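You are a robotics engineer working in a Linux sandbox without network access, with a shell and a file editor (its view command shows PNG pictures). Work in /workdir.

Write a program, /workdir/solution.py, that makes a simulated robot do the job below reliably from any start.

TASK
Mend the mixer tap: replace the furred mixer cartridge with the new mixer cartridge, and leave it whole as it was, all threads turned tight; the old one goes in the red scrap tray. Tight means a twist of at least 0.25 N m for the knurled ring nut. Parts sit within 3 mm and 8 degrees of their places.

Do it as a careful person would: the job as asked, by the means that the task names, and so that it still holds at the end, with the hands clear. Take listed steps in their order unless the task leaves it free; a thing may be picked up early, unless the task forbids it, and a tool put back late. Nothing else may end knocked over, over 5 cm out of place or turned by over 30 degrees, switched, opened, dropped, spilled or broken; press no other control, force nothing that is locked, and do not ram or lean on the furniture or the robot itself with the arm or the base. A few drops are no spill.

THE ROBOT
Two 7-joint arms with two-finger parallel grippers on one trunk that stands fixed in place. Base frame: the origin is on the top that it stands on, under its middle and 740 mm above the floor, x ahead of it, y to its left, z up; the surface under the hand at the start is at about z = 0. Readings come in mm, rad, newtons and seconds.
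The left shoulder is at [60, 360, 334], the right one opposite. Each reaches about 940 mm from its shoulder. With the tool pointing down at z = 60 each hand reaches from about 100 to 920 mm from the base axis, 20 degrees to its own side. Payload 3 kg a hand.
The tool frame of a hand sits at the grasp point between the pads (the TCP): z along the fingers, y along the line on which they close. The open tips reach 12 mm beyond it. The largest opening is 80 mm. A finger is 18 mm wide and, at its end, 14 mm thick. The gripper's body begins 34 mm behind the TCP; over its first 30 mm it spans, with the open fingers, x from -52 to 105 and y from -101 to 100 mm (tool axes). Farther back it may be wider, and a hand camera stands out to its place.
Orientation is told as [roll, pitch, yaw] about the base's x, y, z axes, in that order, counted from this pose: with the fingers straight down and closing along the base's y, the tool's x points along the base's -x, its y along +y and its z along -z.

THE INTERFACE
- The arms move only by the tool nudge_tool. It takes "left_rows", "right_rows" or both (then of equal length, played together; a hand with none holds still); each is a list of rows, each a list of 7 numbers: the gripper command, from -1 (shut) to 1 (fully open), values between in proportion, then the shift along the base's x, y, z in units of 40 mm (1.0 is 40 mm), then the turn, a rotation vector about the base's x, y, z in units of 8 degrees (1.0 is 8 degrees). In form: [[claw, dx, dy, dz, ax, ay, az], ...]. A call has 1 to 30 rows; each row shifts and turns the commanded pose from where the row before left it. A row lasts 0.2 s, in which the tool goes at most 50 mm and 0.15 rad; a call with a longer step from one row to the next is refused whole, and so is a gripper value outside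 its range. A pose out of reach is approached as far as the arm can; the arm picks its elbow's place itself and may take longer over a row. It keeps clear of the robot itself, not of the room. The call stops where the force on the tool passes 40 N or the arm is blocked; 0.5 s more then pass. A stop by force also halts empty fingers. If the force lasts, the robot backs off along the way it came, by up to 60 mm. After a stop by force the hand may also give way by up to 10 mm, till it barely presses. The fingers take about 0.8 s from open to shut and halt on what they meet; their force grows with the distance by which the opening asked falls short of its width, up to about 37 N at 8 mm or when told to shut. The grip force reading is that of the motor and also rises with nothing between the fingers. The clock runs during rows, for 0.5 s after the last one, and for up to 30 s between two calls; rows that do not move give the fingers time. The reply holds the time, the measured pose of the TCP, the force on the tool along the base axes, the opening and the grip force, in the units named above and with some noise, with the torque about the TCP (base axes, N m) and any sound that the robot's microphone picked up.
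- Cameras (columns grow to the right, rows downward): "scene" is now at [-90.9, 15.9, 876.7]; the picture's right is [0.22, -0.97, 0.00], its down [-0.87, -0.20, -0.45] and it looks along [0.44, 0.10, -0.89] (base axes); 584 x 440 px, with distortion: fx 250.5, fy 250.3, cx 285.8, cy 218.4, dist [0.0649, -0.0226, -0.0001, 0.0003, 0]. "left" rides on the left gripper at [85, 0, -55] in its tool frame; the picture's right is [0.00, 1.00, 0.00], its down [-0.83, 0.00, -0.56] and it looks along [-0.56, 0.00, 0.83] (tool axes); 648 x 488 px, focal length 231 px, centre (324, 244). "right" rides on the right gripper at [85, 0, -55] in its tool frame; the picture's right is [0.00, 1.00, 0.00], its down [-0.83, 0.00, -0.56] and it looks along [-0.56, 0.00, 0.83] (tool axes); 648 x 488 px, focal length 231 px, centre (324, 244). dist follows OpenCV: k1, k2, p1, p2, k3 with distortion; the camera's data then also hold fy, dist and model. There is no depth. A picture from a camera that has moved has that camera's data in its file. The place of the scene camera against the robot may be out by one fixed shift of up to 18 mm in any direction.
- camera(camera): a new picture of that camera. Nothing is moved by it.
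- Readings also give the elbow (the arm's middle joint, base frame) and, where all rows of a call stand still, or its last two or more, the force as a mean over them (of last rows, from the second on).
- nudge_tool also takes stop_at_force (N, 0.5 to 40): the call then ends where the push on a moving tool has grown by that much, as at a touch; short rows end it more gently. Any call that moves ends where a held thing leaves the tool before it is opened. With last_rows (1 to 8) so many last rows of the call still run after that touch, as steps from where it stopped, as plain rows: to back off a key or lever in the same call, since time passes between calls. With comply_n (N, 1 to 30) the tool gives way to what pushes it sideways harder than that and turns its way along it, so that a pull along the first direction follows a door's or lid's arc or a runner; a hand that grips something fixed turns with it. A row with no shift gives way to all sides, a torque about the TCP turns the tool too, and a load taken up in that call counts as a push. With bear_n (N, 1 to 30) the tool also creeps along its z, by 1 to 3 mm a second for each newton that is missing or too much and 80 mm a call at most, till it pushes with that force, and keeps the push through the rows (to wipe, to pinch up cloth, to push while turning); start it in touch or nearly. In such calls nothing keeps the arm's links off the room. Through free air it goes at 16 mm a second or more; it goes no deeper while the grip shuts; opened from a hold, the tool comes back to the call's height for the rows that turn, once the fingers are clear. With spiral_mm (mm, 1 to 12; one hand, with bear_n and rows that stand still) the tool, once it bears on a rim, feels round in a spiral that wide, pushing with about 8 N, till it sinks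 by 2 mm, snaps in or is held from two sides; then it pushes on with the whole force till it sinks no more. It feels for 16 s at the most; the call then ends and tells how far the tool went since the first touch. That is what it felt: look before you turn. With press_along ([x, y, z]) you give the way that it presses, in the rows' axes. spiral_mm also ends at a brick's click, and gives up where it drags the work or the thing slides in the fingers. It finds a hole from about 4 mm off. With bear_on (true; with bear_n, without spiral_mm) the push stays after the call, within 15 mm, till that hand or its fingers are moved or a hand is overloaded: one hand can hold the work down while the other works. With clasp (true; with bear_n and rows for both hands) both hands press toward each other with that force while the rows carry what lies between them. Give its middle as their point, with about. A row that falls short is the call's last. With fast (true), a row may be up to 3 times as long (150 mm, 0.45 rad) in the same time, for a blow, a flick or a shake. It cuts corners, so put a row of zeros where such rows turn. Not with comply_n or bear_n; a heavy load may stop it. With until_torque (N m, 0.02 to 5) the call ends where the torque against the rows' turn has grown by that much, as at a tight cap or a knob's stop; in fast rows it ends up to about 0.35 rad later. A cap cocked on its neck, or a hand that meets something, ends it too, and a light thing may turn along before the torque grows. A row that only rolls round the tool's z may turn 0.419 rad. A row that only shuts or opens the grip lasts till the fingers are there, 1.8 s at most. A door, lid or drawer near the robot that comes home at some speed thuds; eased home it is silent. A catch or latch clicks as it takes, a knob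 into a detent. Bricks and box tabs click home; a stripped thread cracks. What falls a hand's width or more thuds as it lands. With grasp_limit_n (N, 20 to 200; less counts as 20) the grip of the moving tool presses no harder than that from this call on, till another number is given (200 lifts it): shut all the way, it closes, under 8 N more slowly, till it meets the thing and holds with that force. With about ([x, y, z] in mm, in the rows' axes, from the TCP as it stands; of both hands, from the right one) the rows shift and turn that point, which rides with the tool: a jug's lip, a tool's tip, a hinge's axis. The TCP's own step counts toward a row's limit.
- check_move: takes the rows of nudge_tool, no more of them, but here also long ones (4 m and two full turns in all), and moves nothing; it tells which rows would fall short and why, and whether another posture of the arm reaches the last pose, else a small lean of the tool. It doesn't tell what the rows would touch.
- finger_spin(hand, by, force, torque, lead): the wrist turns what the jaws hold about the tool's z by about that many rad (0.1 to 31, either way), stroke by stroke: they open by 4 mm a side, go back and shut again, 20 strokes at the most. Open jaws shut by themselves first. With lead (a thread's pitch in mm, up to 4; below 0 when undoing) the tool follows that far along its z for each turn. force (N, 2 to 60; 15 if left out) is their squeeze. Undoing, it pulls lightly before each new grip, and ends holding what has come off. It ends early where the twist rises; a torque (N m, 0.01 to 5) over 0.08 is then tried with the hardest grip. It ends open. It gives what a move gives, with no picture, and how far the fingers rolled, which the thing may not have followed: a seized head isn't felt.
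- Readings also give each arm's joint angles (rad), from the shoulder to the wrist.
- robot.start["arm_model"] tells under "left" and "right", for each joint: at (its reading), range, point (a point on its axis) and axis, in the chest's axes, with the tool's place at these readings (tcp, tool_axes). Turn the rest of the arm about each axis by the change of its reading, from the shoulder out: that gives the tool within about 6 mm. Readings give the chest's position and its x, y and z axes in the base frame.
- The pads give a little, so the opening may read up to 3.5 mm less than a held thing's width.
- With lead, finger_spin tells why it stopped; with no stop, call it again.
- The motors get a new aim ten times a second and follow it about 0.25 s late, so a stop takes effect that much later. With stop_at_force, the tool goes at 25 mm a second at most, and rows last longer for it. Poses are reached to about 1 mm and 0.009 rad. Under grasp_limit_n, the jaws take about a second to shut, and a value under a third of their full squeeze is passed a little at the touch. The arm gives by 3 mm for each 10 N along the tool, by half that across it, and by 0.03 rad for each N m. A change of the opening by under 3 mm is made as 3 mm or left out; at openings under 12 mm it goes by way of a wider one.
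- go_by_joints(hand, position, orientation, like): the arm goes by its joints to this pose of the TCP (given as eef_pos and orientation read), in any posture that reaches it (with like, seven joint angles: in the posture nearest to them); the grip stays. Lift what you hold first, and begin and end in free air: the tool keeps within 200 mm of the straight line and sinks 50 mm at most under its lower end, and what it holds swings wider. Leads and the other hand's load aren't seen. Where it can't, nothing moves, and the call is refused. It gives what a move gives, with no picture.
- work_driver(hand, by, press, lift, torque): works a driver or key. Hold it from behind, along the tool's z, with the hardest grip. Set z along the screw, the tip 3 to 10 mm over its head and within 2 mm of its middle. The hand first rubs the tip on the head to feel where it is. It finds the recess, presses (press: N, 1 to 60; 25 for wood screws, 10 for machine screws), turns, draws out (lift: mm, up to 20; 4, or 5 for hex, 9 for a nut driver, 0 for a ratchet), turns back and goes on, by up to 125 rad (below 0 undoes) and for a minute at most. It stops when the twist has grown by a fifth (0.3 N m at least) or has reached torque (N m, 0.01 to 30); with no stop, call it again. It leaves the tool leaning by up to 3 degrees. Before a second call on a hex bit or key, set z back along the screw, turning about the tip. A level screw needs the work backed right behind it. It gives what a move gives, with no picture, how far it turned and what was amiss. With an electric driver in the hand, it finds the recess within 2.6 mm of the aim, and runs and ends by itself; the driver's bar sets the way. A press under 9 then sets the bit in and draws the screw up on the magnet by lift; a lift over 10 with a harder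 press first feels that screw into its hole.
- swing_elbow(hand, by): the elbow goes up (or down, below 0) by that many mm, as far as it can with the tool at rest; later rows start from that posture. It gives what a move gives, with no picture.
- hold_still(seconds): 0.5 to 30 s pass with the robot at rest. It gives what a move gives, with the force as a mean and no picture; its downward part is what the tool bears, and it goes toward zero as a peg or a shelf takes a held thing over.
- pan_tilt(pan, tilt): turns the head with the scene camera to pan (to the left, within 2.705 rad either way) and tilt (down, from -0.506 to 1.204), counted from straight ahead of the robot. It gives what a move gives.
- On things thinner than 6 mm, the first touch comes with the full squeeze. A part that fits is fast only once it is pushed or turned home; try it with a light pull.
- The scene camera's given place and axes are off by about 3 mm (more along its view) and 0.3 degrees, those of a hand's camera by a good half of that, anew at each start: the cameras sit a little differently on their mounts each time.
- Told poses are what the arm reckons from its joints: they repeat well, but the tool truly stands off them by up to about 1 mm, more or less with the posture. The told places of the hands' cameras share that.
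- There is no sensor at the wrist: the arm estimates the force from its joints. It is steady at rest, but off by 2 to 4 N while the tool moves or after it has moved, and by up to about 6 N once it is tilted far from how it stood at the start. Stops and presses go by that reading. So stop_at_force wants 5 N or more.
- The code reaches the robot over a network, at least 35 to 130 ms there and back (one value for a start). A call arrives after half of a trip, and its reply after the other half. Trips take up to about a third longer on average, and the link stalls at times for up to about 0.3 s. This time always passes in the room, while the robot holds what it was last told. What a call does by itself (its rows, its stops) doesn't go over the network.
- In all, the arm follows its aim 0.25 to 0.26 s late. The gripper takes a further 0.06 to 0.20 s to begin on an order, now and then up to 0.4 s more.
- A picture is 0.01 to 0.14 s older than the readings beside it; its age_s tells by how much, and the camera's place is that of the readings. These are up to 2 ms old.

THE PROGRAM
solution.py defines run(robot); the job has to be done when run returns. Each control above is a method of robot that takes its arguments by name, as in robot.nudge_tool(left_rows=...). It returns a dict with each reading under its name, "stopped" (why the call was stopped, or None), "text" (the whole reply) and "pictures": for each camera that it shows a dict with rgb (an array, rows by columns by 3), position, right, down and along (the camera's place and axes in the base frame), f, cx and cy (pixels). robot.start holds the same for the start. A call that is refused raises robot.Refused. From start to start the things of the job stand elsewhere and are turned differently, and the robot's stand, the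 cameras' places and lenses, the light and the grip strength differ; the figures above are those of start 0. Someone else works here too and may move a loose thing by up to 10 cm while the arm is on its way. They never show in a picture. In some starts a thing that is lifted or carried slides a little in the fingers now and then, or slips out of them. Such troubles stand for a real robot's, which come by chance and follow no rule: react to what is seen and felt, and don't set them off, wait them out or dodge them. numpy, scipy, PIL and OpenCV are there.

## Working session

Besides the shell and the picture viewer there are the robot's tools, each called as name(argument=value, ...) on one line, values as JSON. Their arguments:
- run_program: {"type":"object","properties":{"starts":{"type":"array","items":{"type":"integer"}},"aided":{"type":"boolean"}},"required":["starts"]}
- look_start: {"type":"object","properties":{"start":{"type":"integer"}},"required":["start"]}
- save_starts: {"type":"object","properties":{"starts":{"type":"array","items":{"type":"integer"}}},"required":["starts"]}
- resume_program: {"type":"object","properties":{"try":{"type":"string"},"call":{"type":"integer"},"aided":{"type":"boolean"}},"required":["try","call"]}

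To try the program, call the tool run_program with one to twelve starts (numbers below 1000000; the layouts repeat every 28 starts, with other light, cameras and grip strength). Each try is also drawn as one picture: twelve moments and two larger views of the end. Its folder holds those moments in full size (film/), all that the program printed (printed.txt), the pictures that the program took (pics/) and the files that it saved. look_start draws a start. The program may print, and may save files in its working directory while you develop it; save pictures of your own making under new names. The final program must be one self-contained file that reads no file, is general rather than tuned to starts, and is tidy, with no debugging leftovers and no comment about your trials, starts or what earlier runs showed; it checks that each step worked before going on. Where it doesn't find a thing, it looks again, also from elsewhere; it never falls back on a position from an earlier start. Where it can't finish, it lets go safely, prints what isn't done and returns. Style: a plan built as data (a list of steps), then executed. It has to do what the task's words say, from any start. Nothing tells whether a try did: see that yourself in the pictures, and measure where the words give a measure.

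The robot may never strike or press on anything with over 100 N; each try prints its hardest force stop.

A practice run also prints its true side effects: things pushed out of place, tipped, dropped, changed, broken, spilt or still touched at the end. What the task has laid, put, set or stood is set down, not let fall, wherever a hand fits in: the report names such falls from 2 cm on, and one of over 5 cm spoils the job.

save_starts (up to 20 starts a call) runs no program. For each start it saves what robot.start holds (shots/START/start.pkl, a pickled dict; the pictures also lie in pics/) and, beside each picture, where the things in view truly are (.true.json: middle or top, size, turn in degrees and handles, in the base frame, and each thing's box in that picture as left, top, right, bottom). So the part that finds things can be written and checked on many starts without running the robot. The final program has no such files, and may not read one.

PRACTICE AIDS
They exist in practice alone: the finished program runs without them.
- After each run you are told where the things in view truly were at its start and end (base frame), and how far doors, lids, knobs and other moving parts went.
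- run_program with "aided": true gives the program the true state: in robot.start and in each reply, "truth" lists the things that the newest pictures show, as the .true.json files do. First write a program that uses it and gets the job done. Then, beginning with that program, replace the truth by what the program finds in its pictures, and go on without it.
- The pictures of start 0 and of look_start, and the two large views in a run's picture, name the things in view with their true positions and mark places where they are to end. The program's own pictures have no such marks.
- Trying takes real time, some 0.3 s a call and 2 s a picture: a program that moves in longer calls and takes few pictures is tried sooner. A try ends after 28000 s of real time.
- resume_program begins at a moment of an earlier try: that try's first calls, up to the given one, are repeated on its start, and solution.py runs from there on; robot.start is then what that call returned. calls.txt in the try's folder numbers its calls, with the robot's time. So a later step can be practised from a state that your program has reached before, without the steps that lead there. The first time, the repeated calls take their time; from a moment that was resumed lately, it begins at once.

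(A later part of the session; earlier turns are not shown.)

View /workdir/m0.png

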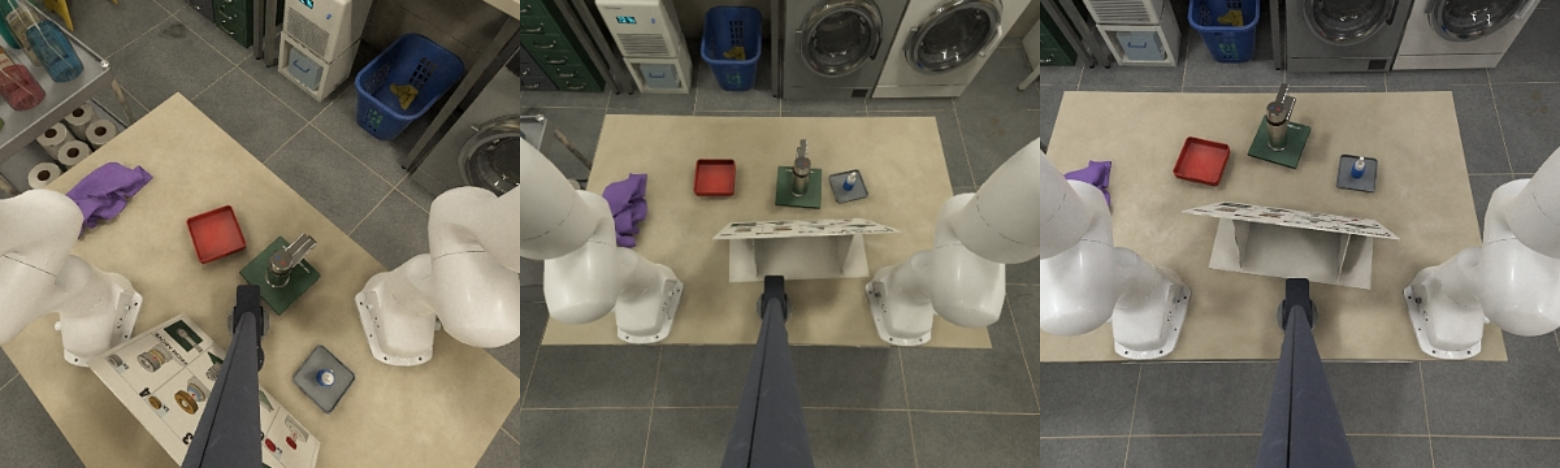

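```bash
cd /workdir && wc -l src/* && cat src/a_geometry.py
```

```text
  331 src/a_geometry.py
  174 src/b1_things.py
  227 src/b2_vision.py
  286 src/c_rig.py
  185 src/d_bench.py
  262 src/e_fitter.py
   29 src/f_rescue.py
  217 src/g_job.py
 1711 total
"""Replace the cartridge of a mixer tap. Lengths are in mm, angles in rad, forces in N.

Every thing has a 4x4 pose with its origin on its underside, z up its axis and x towards its
front (spout, handle, lug, printed face). The job itself is the list PLAN at the end.
"""
from dataclasses import dataclass
from itertools import product

import cv2
import numpy as np
from scipy.ndimage import map_coordinates
from scipy.optimize import least_squares
from scipy.sparse.csgraph import dijkstra
from scipy.spatial.transform import Rotation

DEG = np.pi / 180
HANDS = ('left', 'right')
OTHER = {'left': 'right', 'right': 'left'}


class Failure(Exception):
    """A step could not be done."""


# ---------------------------------------------------------------------------------- poses

def spin(axis, angle):
    """Rotation matrices about the x, y or z axis (0, 1, 2)."""
    angle = np.asarray(angle, float)
    i, j = (axis + 1) % 3, (axis + 2) % 3
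    matrix = np.zeros(angle.shape + (3, 3))
    matrix[..., axis, axis] = 1
    matrix[..., i, i] = matrix[..., j, j] = np.cos(angle)
    matrix[..., j, i] = np.sin(angle)
    matrix[..., i, j] = -np.sin(angle)
    return matrix


def pose(x=0.0, y=0.0, z=0.0, heading=0.0, pitch=0.0):
    result = np.eye(4)
    result[:3, :3] = spin(2, heading) @ spin(1, pitch)
    result[:3, 3] = x, y, z
    return result


def twisted(step):
    """The pose made of a shift and a rotation vector."""
    result = pose(*step[:3])
    result[:3, :3] = Rotation.from_rotvec(step[3:]).as_matrix()
    return result


def stepped(place, step):
    """A pose shifted and turned on the spot, in base axes."""
    result = twisted(step)
    result[:3, :3] = result[:3, :3] @ place[:3, :3]
    result[:3, 3] += place[:3, 3]
    return result


def difference(start, end):
    """Shift and rotation vector from one pose to another, in base axes."""
    turn = Rotation.from_matrix(end[:3, :3] @ start[:3, :3].T).as_rotvec()
    return np.r_[end[:3, 3] - start[:3, 3], turn]


def raised(place, height):
    return pose(z=height) @ place


def turned(place, angle):
    return stepped(place, (0, 0, 0, 0, 0, angle))


def heading_of(place):
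    return np.arctan2(place[1, 0] - place[0, 1], place[0, 0] + place[1, 1])


def tilt_of(place):
    return np.arccos(min(1.0, abs(place[2, 2])))


def apart(a, b):
    """Level distance between two poses."""
    return np.linalg.norm(a[:2, 3] - b[:2, 3])


def wrap(angle, period=2 * np.pi):
    return (angle + period / 2) % period - period / 2


def carry(place, points):
    return points @ place[:3, :3].T + place[:3, 3]


FINGERS_DOWN = np.diag([1.0, -1.0, -1.0, 1.0])
ZERO_ORIENTATION = np.diag([-1.0, 1.0, -1.0])


def grasp(height, side=0.0, lean=0.0):
    """Tool pose on a thing's axis; the hand camera is towards the angle `side` from its front."""
    return pose(z=height, heading=side, pitch=lean) @ FINGERS_DOWN


# ----------------------------------------------------------------------------------- arms

SHOULDER = {'left': np.array([60.0, 360.0, 334.0]), 'right': np.array([60.0, -360.0, 334.0])}
MIRROR = {'left': -1, 'right': 1}
UPPER_ARM, ELBOW_OFFSET, FOREARM, WRIST_OFFSET, TOOL = 316.0, 82.5, 384.0, 88.0, 207.0
LINKS = np.array([[0, 0, 0], [0, 0, 0], [ELBOW_OFFSET, 0, UPPER_ARM], [-ELBOW_OFFSET, 0, FOREARM],
                  [0, 0, 0], [-WRIST_OFFSET, 0, 0], [0, 0, TOOL]])
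JOINT_MIN = np.array([-2.862, -1.728, -2.862, 0.5, -2.862, -0.576, -3.648])
JOINT_MAX = np.array([2.862, 1.728, 2.862, 3.037, 2.862, 3.124, 2.077])


def beads(start, end, radius, count):
    """A row of balls (x, y, z, radius)."""
    return [(*centre, radius) for centre in np.linspace(start, end, count)]


LINK_BALLS = [np.array(balls) for balls in (
    beads((0, 0, 0), (0, -75, 0), 56, 3) + beads((0, -40, -70), (0, 0, -150), 58, 2),
    beads((0, 0, 0), (0, 75, 0), 56, 3) + beads((0, 45, 70), (0, 0, 160), 58, 3),
    beads((-82.5, 0, -110), (-40, 30, -30), 56, 3) + beads((0, 0, 0), (0, 58, 0), 55, 2),
    beads((82.5, -58, -384), (0, 0, -290), 56, 4) + [(0, 0, -230, 56)],
    beads((0, 10, -190), (0, 80, -120), 48, 3) + beads((0, 85, -70), (0, 80, 0), 46, 2)
    + [(0, 35, 0, 50)],
    beads((88, -8, 0), (0, 0, 0), 50, 3) + [(0, 0, -38, 45), (0, 0, 45, 45)],
    beads((0, -72, -75), (0, 72, -75), 33, 5) + beads((0, -80, -54), (0, 80, -54), 22, 6)
    + [(0, 0, -122, 46), (-28, 0, -58, 24), (50, 0, -75, 22), (85, 0, -58, 26)])]
SHOULDER_BALLS = sum(len(balls) for balls in LINK_BALLS[:2])
INNER_BALLS = sum(len(balls) for balls in LINK_BALLS[:5])


def link_frames(hand, joints):
    """Axes and origins of the seven links for each row of joint angles; the last is the tool."""
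    joints = np.atleast_2d(joints)
    axes, origin = np.eye(3), np.tile(SHOULDER[hand], (len(joints), 1))
    all_axes, origins = [], []
    for k, link in enumerate(LINKS):
        axes = axes @ (spin(1, joints[:, k]) if k % 2 else spin(2, MIRROR[hand] * joints[:, k]))
        origin = origin + axes @ link
        all_axes.append(axes)
        origins.append(origin)
    return np.stack(all_axes, 1), np.stack(origins, 1)


def tool_pose(hand, joints):
    axes, origins = link_frames(hand, joints)
    result = pose(*origins[0, -1])
    result[:3, :3] = axes[0, -1]
    return result


def arm_balls(hand, joints, load=()):
    """Centres and radii of balls that cover the arm, and of the extra ones at the tool."""
    axes, origins = link_frames(hand, joints)
    groups = [(k, balls * (1, MIRROR[hand], 1, 1)) for k, balls in enumerate(LINK_BALLS)]
    groups.append((6, np.reshape(load, (-1, 4))))
    centres = [origins[:, k, None] + balls[:, :3] @ axes[:, k].transpose(0, 2, 1)
               for k, balls in groups]
    return np.concatenate(centres, 1), np.concatenate([balls[:, 3] for _, balls in groups])


def joint_room(joints):
    return np.minimum(joints - JOINT_MIN, JOINT_MAX - joints).min(-1)


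def angle_about(a, b, axis):
    return np.arctan2((np.cross(a, b) * axis).sum(-1), (a * b).sum(-1))


def postures(hand, target):
    """Joint angles that give the tool pose: one row per solution and angle of the last joint."""
    mirror, tool_z = MIRROR[hand], target[:3, 2]
    q7 = np.arange(JOINT_MIN[6], JOINT_MAX[6], 0.025)
    wrist_x, axis6 = (target[:3, :3] @ spin(2, -mirror * q7))[:, :, :2].transpose(2, 0, 1)
    wrist = target[:3, 3] - TOOL * tool_z + WRIST_OFFSET * wrist_x - SHOULDER[hand]
    span = np.linalg.norm(wrist, axis=1, keepdims=True)
    line = wrist / span
    upper, fore = np.hypot(UPPER_ARM, ELBOW_OFFSET), np.hypot(FOREARM, ELBOW_OFFSET)
    found = []
    with np.errstate(invalid='ignore'):
        at_shoulder = (np.arccos((upper ** 2 + span ** 2 - fore ** 2) / (2 * upper * span))
                       + np.arctan2(ELBOW_OFFSET, UPPER_ARM))
        at_wrist = (np.arccos((fore ** 2 + span ** 2 - upper ** 2) / (2 * fore * span))
                    + np.arctan2(ELBOW_OFFSET, FOREARM))
        along_x, along_z = (line * wrist_x).sum(1, keepdims=True), line @ tool_z[:, None]
        for wrist_sign in (1, -1):
            q6 = (np.arctan2(-along_x, along_z)
                  + wrist_sign * np.arccos(np.cos(at_wrist) / np.hypot(along_x, along_z)))
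            axis5 = np.cos(q6) * tool_z - np.sin(q6) * wrist_x
            outward = (line * np.cos(at_wrist) - axis5) / np.sin(at_wrist)
            axis3 = line * np.cos(at_shoulder) + outward * np.sin(at_shoulder)
            axis4 = np.cross(outward, line)
            for sign in (1, -1):
                q1 = np.arctan2(sign * axis3[:, 1], sign * axis3[:, 0])
                axis2 = spin(2, q1)[:, :, 1]
                found.append(np.column_stack([
                    mirror * q1, sign * np.arccos(axis3[:, 2]),
                    mirror * angle_about(axis2, axis4, axis3), at_shoulder + at_wrist,
                    mirror * angle_about(axis4, axis6, axis5), wrap(q6 - 1.3) + 1.3, q7]))
        found = np.concatenate(found)
        return found[joint_room(found) > 0.1]


def follow(hand, joints, step, parts=6):
    """The postures that the arm passes when the tool makes a straight step (shift and turn)."""
    units = np.array([1e-3] * 3 + [1.0] * 3)
    start, passed = tool_pose(hand, joints), [np.array(joints, float)]
    for share in np.arange(1, parts + 1) / parts:
        goal, now = stepped(start, np.asarray(step) * share), passed[-1]
        for _ in range(3):
            axes, origins = (item[0] for item in link_frames(hand, now))
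            hinges = np.array([axes[k, :, 1] if k % 2 else MIRROR[hand] * axes[k, :, 2]
                               for k in range(7)])
            levers = origins[6] - np.vstack([SHOULDER[hand], origins[:6]])
            jacobian = np.hstack([np.cross(hinges, levers), hinges]) * units
            error = difference(tool_pose(hand, now), goal) * units
            now = now + jacobian @ np.linalg.solve(jacobian.T @ jacobian + 1e-5 * np.eye(6), error)
        passed.append(now)
    return np.array(passed)


# ------------------------------------------------------------------------------ obstacles

def block(centre, half, radius=0.0, pitch=0.0):
    """A box that is grown by a radius."""
    return pose(*centre, pitch=pitch), np.array(half, float), radius


def column(radius, height):
    return block((0, 0, height / 2), (0.6 * radius, 0.6 * radius, height / 2 - 0.2 * radius),
                 0.4 * radius)


def placed(place, blocks):
    return [(place @ frame, half, radius) for frame, half, radius in blocks]


def block_gap(blocks, centres, radii):
    """For each posture, the least gap between its balls and the blocks."""
    gap = np.full(len(centres), np.inf)
    for frame, half, radius in blocks:
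        beyond = np.abs((centres - frame[:3, 3]) @ frame[:3, :3]) - half
        distance = np.linalg.norm(np.maximum(beyond, 0), axis=-1) + np.minimum(beyond.max(-1), 0)
        gap = np.minimum(gap, (distance - radius - radii).min(-1))
    return gap


def ball_gap(centres, radii, other_centres, other_radii):
    squares = ((centres ** 2).sum(-1)[:, :, None] + (other_centres ** 2).sum(-1)[:, None]
               - 2 * centres @ other_centres.transpose(0, 2, 1))
    return (np.sqrt(np.maximum(squares, 0)) - radii[:, None] - other_radii).min((1, 2))


TRUNK = [block((-80, 0, 475), (0, 0, 385), 12, pitch=-0.197), block((-100, 0, 880), (0, 0, 0), 80),
         column(50, 80), block((-12, 0, 98), (83, 20, 13), 5)]
ARM_FOOT = {hand: block((33, SHOULDER[hand][1], 60), (92, 60, 45), 37) for hand in HANDS}
ARM_POST = {hand: block((60, SHOULDER[hand][1], 240), (0, 0, 100), 60) for hand in HANDS}
ROOM = [block((-1000, 0, 0), (520, 2000, 450)), block((0, 1200, 0), (2000, 500, 450)),
        block((0, -1200, 0), (2000, 500, 450))]
ARM_BERTH = 22.0  # the robot keeps its arms this much farther apart than from its body


def robot_gap(hand, centres, radii, other_joints=None):
    """Gap between an arm's balls and the rest of the robot."""
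    outer = centres[:, INNER_BALLS:], radii[INNER_BALLS:]
    gaps = [block_gap(TRUNK + [ARM_FOOT[OTHER[hand]], ARM_POST[OTHER[hand]]], centres, radii),
            block_gap([ARM_FOOT[hand]], *outer),
            ball_gap(*outer, centres[:, :SHOULDER_BALLS], radii[:SHOULDER_BALLS])]
    if other_joints is not None:
        gaps.append(ball_gap(centres, radii, *arm_balls(OTHER[hand], other_joints)) - ARM_BERTH)
    return np.min(gaps, 0)


def awkwardness(joints):
    """How far postures are from the plain one with the elbow up and the joints well in range."""
    return (10 * np.abs(joints[..., 2]) + 8 * np.abs(joints[..., 4])
            + 80 * np.maximum(0, 0.35 - joint_room(joints)))


def between(start, end, step=0.04):
    return np.linspace(start, end, int(np.abs(end - start).max() / step) + 2)


def find_path(hand, start, goal, slack, banned=()):
    """Postures from start to goal between which `slack` stays positive, or None."""
    rng = np.random.default_rng(len(banned))
    nodes = [start[None], goal[None]]
    for end in (start, goal):
        nodes += [follow(hand, end, (0, 0, 240, 0, 0, 0), 4)[1:], end + rng.normal(0, 0.2, (30, 7))]
    upright = start + rng.uniform(-0.2, 1.2, (120, 1)) * (goal - start)
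    upright[:, [0, 6]] += rng.normal(0, 0.35, (120, 2))
    upright[:, [1, 3]] = rng.uniform((-0.9, 0.8), (0.8, 2.6), (120, 2))
    upright[:, [2, 4]] *= rng.uniform(0, 1, (120, 1))
    upright[:, 5] = np.pi - upright[:, 1] - upright[:, 3]
    nodes = np.concatenate(nodes + [upright])
    usable = (joint_room(nodes) > 0.08) & (np.abs(nodes[:, 1]) > 0.12) & (slack(nodes) > 0)
    usable[:2] = True
    nodes = nodes[usable]
    weights = np.array([1.0, 1.0, 0.8, 0.8, 0.5, 0.5, 0.3])
    cost = np.linalg.norm((nodes[:, None] - nodes) * weights, axis=-1) + 0.15
    for a, b in banned:
        i, j = (np.abs(nodes - end).max(1).argmin() for end in (a, b))
        cost[i, j] = cost[j, i] = 0
    clear = set()
    for _ in range(1500):
        before = dijkstra(cost, indices=0, return_predecessors=True)[1]
        if before[1] < 0:
            return None
        route = [1]
        while route[0]:
            route.insert(0, before[route[0]])
        for i, j in zip(route, route[1:]):
            if (i, j) not in clear and slack(between(nodes[i], nodes[j])).min() < 0:
                cost[i, j] = cost[j, i] = 0
                break
            clear.add((i, j))
        else:
            return nodes[route]
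    return None


def rest_posture(outward, q2=-0.2, q4=1.0):
    """The hand held high, with the arm turned outward from straight ahead."""
    return np.array([-outward, q2, 0, q4, 0, np.pi - q2 - q4, -0.8])


REST_POSTURES = np.array([rest_posture(outward, *bend) for outward in np.arange(-10, 151, 10) * DEG
                          for bend in ((-0.45, 1.3), (-0.2, 1.0), (0.25, 0.7))])
```

```bash
cd /workdir && cat src/c_rig.py
```

```text
# --------------------------------------------------------------------------------- motion

ROBOT_MARGIN, ROOM_MARGIN, TRAVEL_MARGIN = 12.0, 15.0, 20.0
CLUTTER_HEIGHT, UNSEEN_HEIGHT = 45.0, 420.0
SWEEP_STEP = 8 * DEG
SMALL_STEP = (1.5, 1.5, 1.5, DEG, DEG, DEG)  # below this the joints stick and then overshoot


@dataclass
class Stance:
    """A way to come straight down to a thing: the grasp and the postures from there upward."""
    hand: str
    hold: np.ndarray
    rise: float
    line: np.ndarray
    merit: float


class Rig:
    """The robot's readings and moves, and the places of the things that it has to avoid."""

    def __init__(self, robot):
        self.robot, self.reading = robot, robot.start
        self.opening = {hand: 80.0 for hand in HANDS}
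        self.at = {}
        self.astray = {}  # parts that have to be looked for, and where they were last
        self.held = self.holder = self.in_hand = self.held_width = None
        self.aim, self.missed = None, []  # the tool pose last aimed at, and those that failed

    def call(self, control, **arguments):
        """Make a move; tell why it was stopped, if it was."""
        self.reading = getattr(self.robot, control)(**arguments)
        if self.held and self.width(self.holder) < self.held_width - 5:
            name, self.held = self.held, None
            self.astray[name] = self.tool(self.holder) @ self.in_hand
            raise Failure(f'the {name} has left the fingers')
        return self.reading['stopped']

    def tool(self, hand):
        result = pose(*self.reading[hand + '_eef_pos'])
        turn = Rotation.from_euler('xyz', self.reading[hand + '_orientation'])
        result[:3, :3] = turn.as_matrix() @ ZERO_ORIENTATION
        return result

    def joints(self, hand):
        return np.array(self.reading[hand + '_joint angles'], float)

    def force(self, hand):
        return np.array(self.reading[hand + '_contact_force'], float)

    def twist(self, hand):
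        return self.reading[hand + '_moment'][2]

    def width(self, hand):
        return self.reading[hand + '_grip_width']

    def rows(self, hand, step, pace):
        step = np.r_[step, np.zeros(6 - len(step))]
        count = max(np.linalg.norm(step[:3]) / pace, np.linalg.norm(step[3:]) / 0.14)
        count = int(count) + 1
        row = np.r_[self.opening[hand] / 40 - 1, step[:3] / 40, step[3:] / (8 * DEG)]
        row[1:] /= count
        return [row.tolist()] * count

    def step(self, hand, step, pace=20.0, **options):
        """Shift and turn the tool's aim, by `pace` mm a row at most."""
        rows = self.rows(hand, step, pace)
        for first in range(0, len(rows), 30):
            stopped = self.call('nudge_tool', **{hand + '_rows': rows[first:first + 30]}, **options)
            if stopped:
                return stopped
        return None

    def push_on(self, hand, step, pace=20.0):
        """Make a step that nothing should stop."""
        if self.step(hand, step, pace):
            raise Failure(f'the {hand} arm was stopped: {self.reading["stopped"]}')

    def move(self, hand, target, within=2.0):
        """Go straight to a pose in free air, correcting what the arm falls short."""
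        for _ in range(4):
            error = difference(self.tool(hand), target)
            if np.linalg.norm(error * (1, 1, 0.5, 60, 60, 20)) < within:
                return
            self.push_on(hand, error * np.where(np.abs(error) < SMALL_STEP, 0.6, 1))
        if np.linalg.norm(difference(self.tool(hand), target)[:3]) > within + 3:
            raise Failure(f'the {hand} hand does not get where it should')

    def feel(self, hand, height, force=7.0):
        """Go straight up or down to a height, or till a touch; tell how far short the tool is."""
        for _ in range(4):
            before = self.tool(hand)[2, 3]
            stopped = self.step(hand, (0, 0, height - before), 4, stop_at_force=force)
            if not stopped or abs(self.tool(hand)[2, 3] - before) < 0.7:
                break
        return abs(height - self.tool(hand)[2, 3])

    def grip(self, hand, opening):
        self.opening[hand] = float(np.clip(opening, 0, 80))
        if self.step(hand, np.zeros(3)):
            self.step(hand, np.zeros(3))

    def blocks(self, ignore=()):
        return ROOM + [item for name, place in self.at.items() if name not in ignore
                       for item in placed(place, THINGS[name].blocks)]

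    def load(self, hand, opening=None):
        """Balls that cover the fingers and what they hold, in the tool's frame."""
        half = (self.width(hand) if opening is None else opening) / 2
        balls = [(0, side * (half + out), z, radius) for side in (1, -1)
                 for out, z, radius in ((7, 1, 10), (22, -20, 16))]
        if self.held and hand == self.holder:
            cover = np.array(THINGS[self.held].balls)
            balls += list(np.c_[carry(self.in_hand, cover[:, :3]), cover[:, 3]])
        return np.array(balls, float)

    @staticmethod
    def slack(hand, joints, blocks, load, other_joints=None):
        """How much more room than they need the postures have; the load needs no margin."""
        centres, radii = arm_balls(hand, joints, load)
        links = len(radii) - len(load)
        height = (centres[..., 2] - radii)[:, SHOULDER_BALLS:links].min(1)
        room = block_gap(blocks, centres, radii + ROOM_MARGIN * (np.arange(len(radii)) < links))
        return np.min([robot_gap(hand, centres, radii, other_joints) - ROBOT_MARGIN, room, height - 8], 0)

    def best_rest(self, hand, line):
        """The rest posture of the other arm that leaves this arm most room, and that room."""
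        idle = self.joints(OTHER[hand])
        choices = np.vstack([idle, REST_POSTURES])
        centres, radii = arm_balls(hand, line)
        gaps = ball_gap(centres.reshape(1, -1, 3), np.tile(radii, len(line)),
                        *arm_balls(OTHER[hand], choices)) - ARM_BERTH - ROBOT_MARGIN
        effort = np.abs(choices - idle).max(1)
        best = np.argmax(np.minimum(gaps, 45) - 5 * effort - 8 * (effort > 0))
        return choices[best], gaps[best]

    def stances(self, place, options, rise, ignore=(), opening=80.0, keep=5):
        """Stances at a place, best first, from options (hand, grasp, bonus)."""
        def merit(joints, slack):
            return np.minimum(slack, 35) + 2 * np.minimum(slack - 12, 0) - awkwardness(joints)

        blocks, ranked, found = self.blocks(ignore), [], []
        loads = {hand: self.load(hand, opening) for hand in HANDS}
        for hand, hold, bonus in options:
            joints = postures(hand, place @ hold)
            if len(joints):
                bonus -= 40 * sum(np.abs(difference(missed, place @ hold) * (1, 1, 1, 60, 60, 60)).max() < 12
                                  for missed in self.missed)
                joints = joints[np.argsort(awkwardness(joints))[:80:2]]
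                merits = merit(joints, self.slack(hand, joints, blocks, loads[hand]))
                merits -= 2 * np.abs(joints - self.joints(hand)).max(1)
                ranked.append((merits.max() + bonus, bonus, hand, hold, joints[merits.argmax()]))
        for _, bonus, hand, hold, joints in sorted(ranked, key=lambda item: -item[0])[:3 * keep]:
            line = follow(hand, joints, (0, 0, rise, 0, 0, 0), 4)
            short = difference(tool_pose(hand, line[-1]), raised(place @ hold, rise))
            if np.abs(short).max() > 1 or joint_room(line).min() < 0.08:
                continue
            slack = np.minimum(self.slack(hand, line, blocks, loads[hand]), self.best_rest(hand, line)[1])
            if slack.min() > 0:
                effort = 2 * np.abs(line[-1] - self.joints(hand)).max()
                found.append(Stance(hand, hold, rise, line, merit(line, slack).min() + bonus - effort))
        return sorted(found, key=lambda stance: -stance.merit)[:keep]

    def sweep(self, hand, joints, limit, ignore=(), other_joints=None):
        """How far the hand can turn about the upright each way, and the postures on the way."""
        blocks, ends, passed = self.blocks(ignore), [], [joints[None]]
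        for sign in (-1, 1):
            count = int(limit / SWEEP_STEP + 0.01)
            way = follow(hand, joints, (0, 0, 0, 0, 0, sign * count * SWEEP_STEP), count)[1:]
            free = ((self.slack(hand, way, blocks, self.load(hand), other_joints) > 0)
                    & (joint_room(way) > 0.12))
            count = np.cumprod(free).sum()
            ends.append(sign * count * SWEEP_STEP)
            passed.append(way[:count])
        return ends, np.concatenate(passed)

    def leeway(self, hand, goal):
        """A function that tells what room postures have to spare on the way to a goal.

        Near both ends it asks for no more room than these have.
        """
        start, idle = self.joints(hand), self.joints(OTHER[hand])
        floor = block((0, 0, 0), (2000, 2000, CLUTTER_HEIGHT if self.at else UNSEEN_HEIGHT))
        blocks, load = self.blocks(), self.load(hand) + (0, 0, 0, 8)

        def spare(joints):
            centres, radii = arm_balls(hand, joints, load)
            height = block_gap([floor], centres[:, INNER_BALLS:], radii[INNER_BALLS:]) - ROOM_MARGIN
            return np.minimum(self.slack(hand, joints, blocks, load, idle), height) - TRAVEL_MARGIN

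        ends = np.array([start, goal])
        lack = np.maximum(0, 4 - spare(ends))

        def eased(joints):
            nearness = np.clip(1.5 - np.abs(joints[:, None] - ends)[..., :6].max(-1) / 0.4, 0, 1)
            return spare(joints) + (lack * nearness).max(1)

        return eased

    def slide(self, hand, goal):
        """Carry the tool to a posture on a level and a sloping line; tell whether there was such a way."""
        start, leeway = self.joints(hand), self.leeway(hand, goal)
        direct = difference(self.tool(hand), tool_pose(hand, goal))
        angle = np.linalg.norm(direct[3:])
        other_way = np.r_[direct[:3], direct[3:] * (1 - 2 * np.pi / max(angle, 1.0))]
        for share, whole in product((0, 0.5, 1), (direct, other_way)[:1 + (angle > 1)]):
            level = share * whole * (1, 1, 0, 1, 1, 1)
            legs = [leg for leg in (level, whole - level)[::-1 if whole[2] > 0 else 1] if leg.any()]
            way = start[None]
            for leg in legs:
                way = np.vstack([way, follow(hand, way[-1], leg, len(self.rows(hand, leg, 25)))])
            if (np.abs(way[-1] - goal).max() < 0.45 and np.abs(np.diff(way, axis=0)).max() < 0.3
                    and joint_room(way).min() > 0.08 and leeway(way).min() > 0):
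                for leg in legs:
                    self.push_on(hand, leg)
                return np.abs(self.joints(hand) - goal).max() < 0.6
        return False

    def glide(self, hand, start, end):
        """Go by the joints between two postures, in pieces along which the tool runs straight.

        Tells whether the arm has kept to the postures asked for.
        """
        line = np.linspace(start, end, 11)
        way = link_frames(hand, line)[1][:, -1]
        if (np.linalg.norm(way - np.linspace(way[0], way[-1], 11), axis=1).max() > 110
                or way[:, 2].min() < min(way[0, 2], way[-1, 2]) - 30):
            middle = line[3 + np.minimum(np.abs(line[3:8, 1]), 0.15).argmax()]
            return self.glide(hand, start, middle) and self.glide(hand, middle, end)
        target = tool_pose(hand, end)
        angles = Rotation.from_matrix(target[:3, :3] @ ZERO_ORIENTATION).as_euler('xyz')
        if self.call('go_by_joints', hand=hand, position=target[:3, 3].tolist(),
                     orientation=angles.tolist(), like=end.tolist()):
            raise Failure(f'the {hand} arm was stopped on its way: {self.reading["stopped"]}')
        return np.abs(self.joints(hand) - end).max() < 0.3

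    def travel(self, hand, goal):
        """Bring an arm to a posture round all obstacles; tell whether there was a way."""
        banned = []
        for _ in range(8):
            off = np.diff(link_frames(hand, [self.joints(hand), goal])[1], axis=0)
            if np.abs(off).max() < 25 and abs(self.joints(hand)[6] - goal[6]) < 0.3:
                return True
            route = find_path(hand, self.joints(hand), goal, self.leeway(hand, goal), banned)
            if route is None:
                return False
            for leg in zip(route, route[1:]):
                try:
                    if not self.glide(hand, *leg):
                        break
                except self.robot.Refused:
                    banned.append(leg)
                    break
        return False

    def rest(self, hand):
        return self.travel(hand, rest_posture(110 * DEG))

    def make_way(self, hand, line):
        """Move the other arm out of the way of this arm's postures, if it is in it."""
        other = OTHER[hand]
        rest = self.best_rest(hand, line)[0]
        return self.travel(other, rest) or self.rest(hand) and self.travel(other, rest)

    def reach(self, hand, goal):
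        """Bring an arm to a posture, gently if it carries a part; tell whether there was a way."""
        return (self.held and hand == self.holder and self.slide(hand, goal) or self.travel(hand, goal)
                or self.rest(OTHER[hand]) and self.travel(hand, goal))

    def allows(self, hand, step):
        """Whether the robot would make a step in full."""
        rows = self.rows(hand, step, 40)
        return 'short' not in self.robot.check_move(**{hand + '_rows': rows})['text']

    def approach(self, stances, place):
        """Go to the top of the first stance that can be reached, and return it."""
        for stance in stances:
            hand, self.aim = stance.hand, place @ stance.hold
            if self.make_way(hand, stance.line) and self.reach(hand, stance.line[-1]):
                self.move(hand, raised(self.aim, stance.rise))
                if self.allows(hand, (0, 0, -stance.rise)):
                    return stance
            self.missed.append(self.aim)
        raise Failure('no arm can get there')
```

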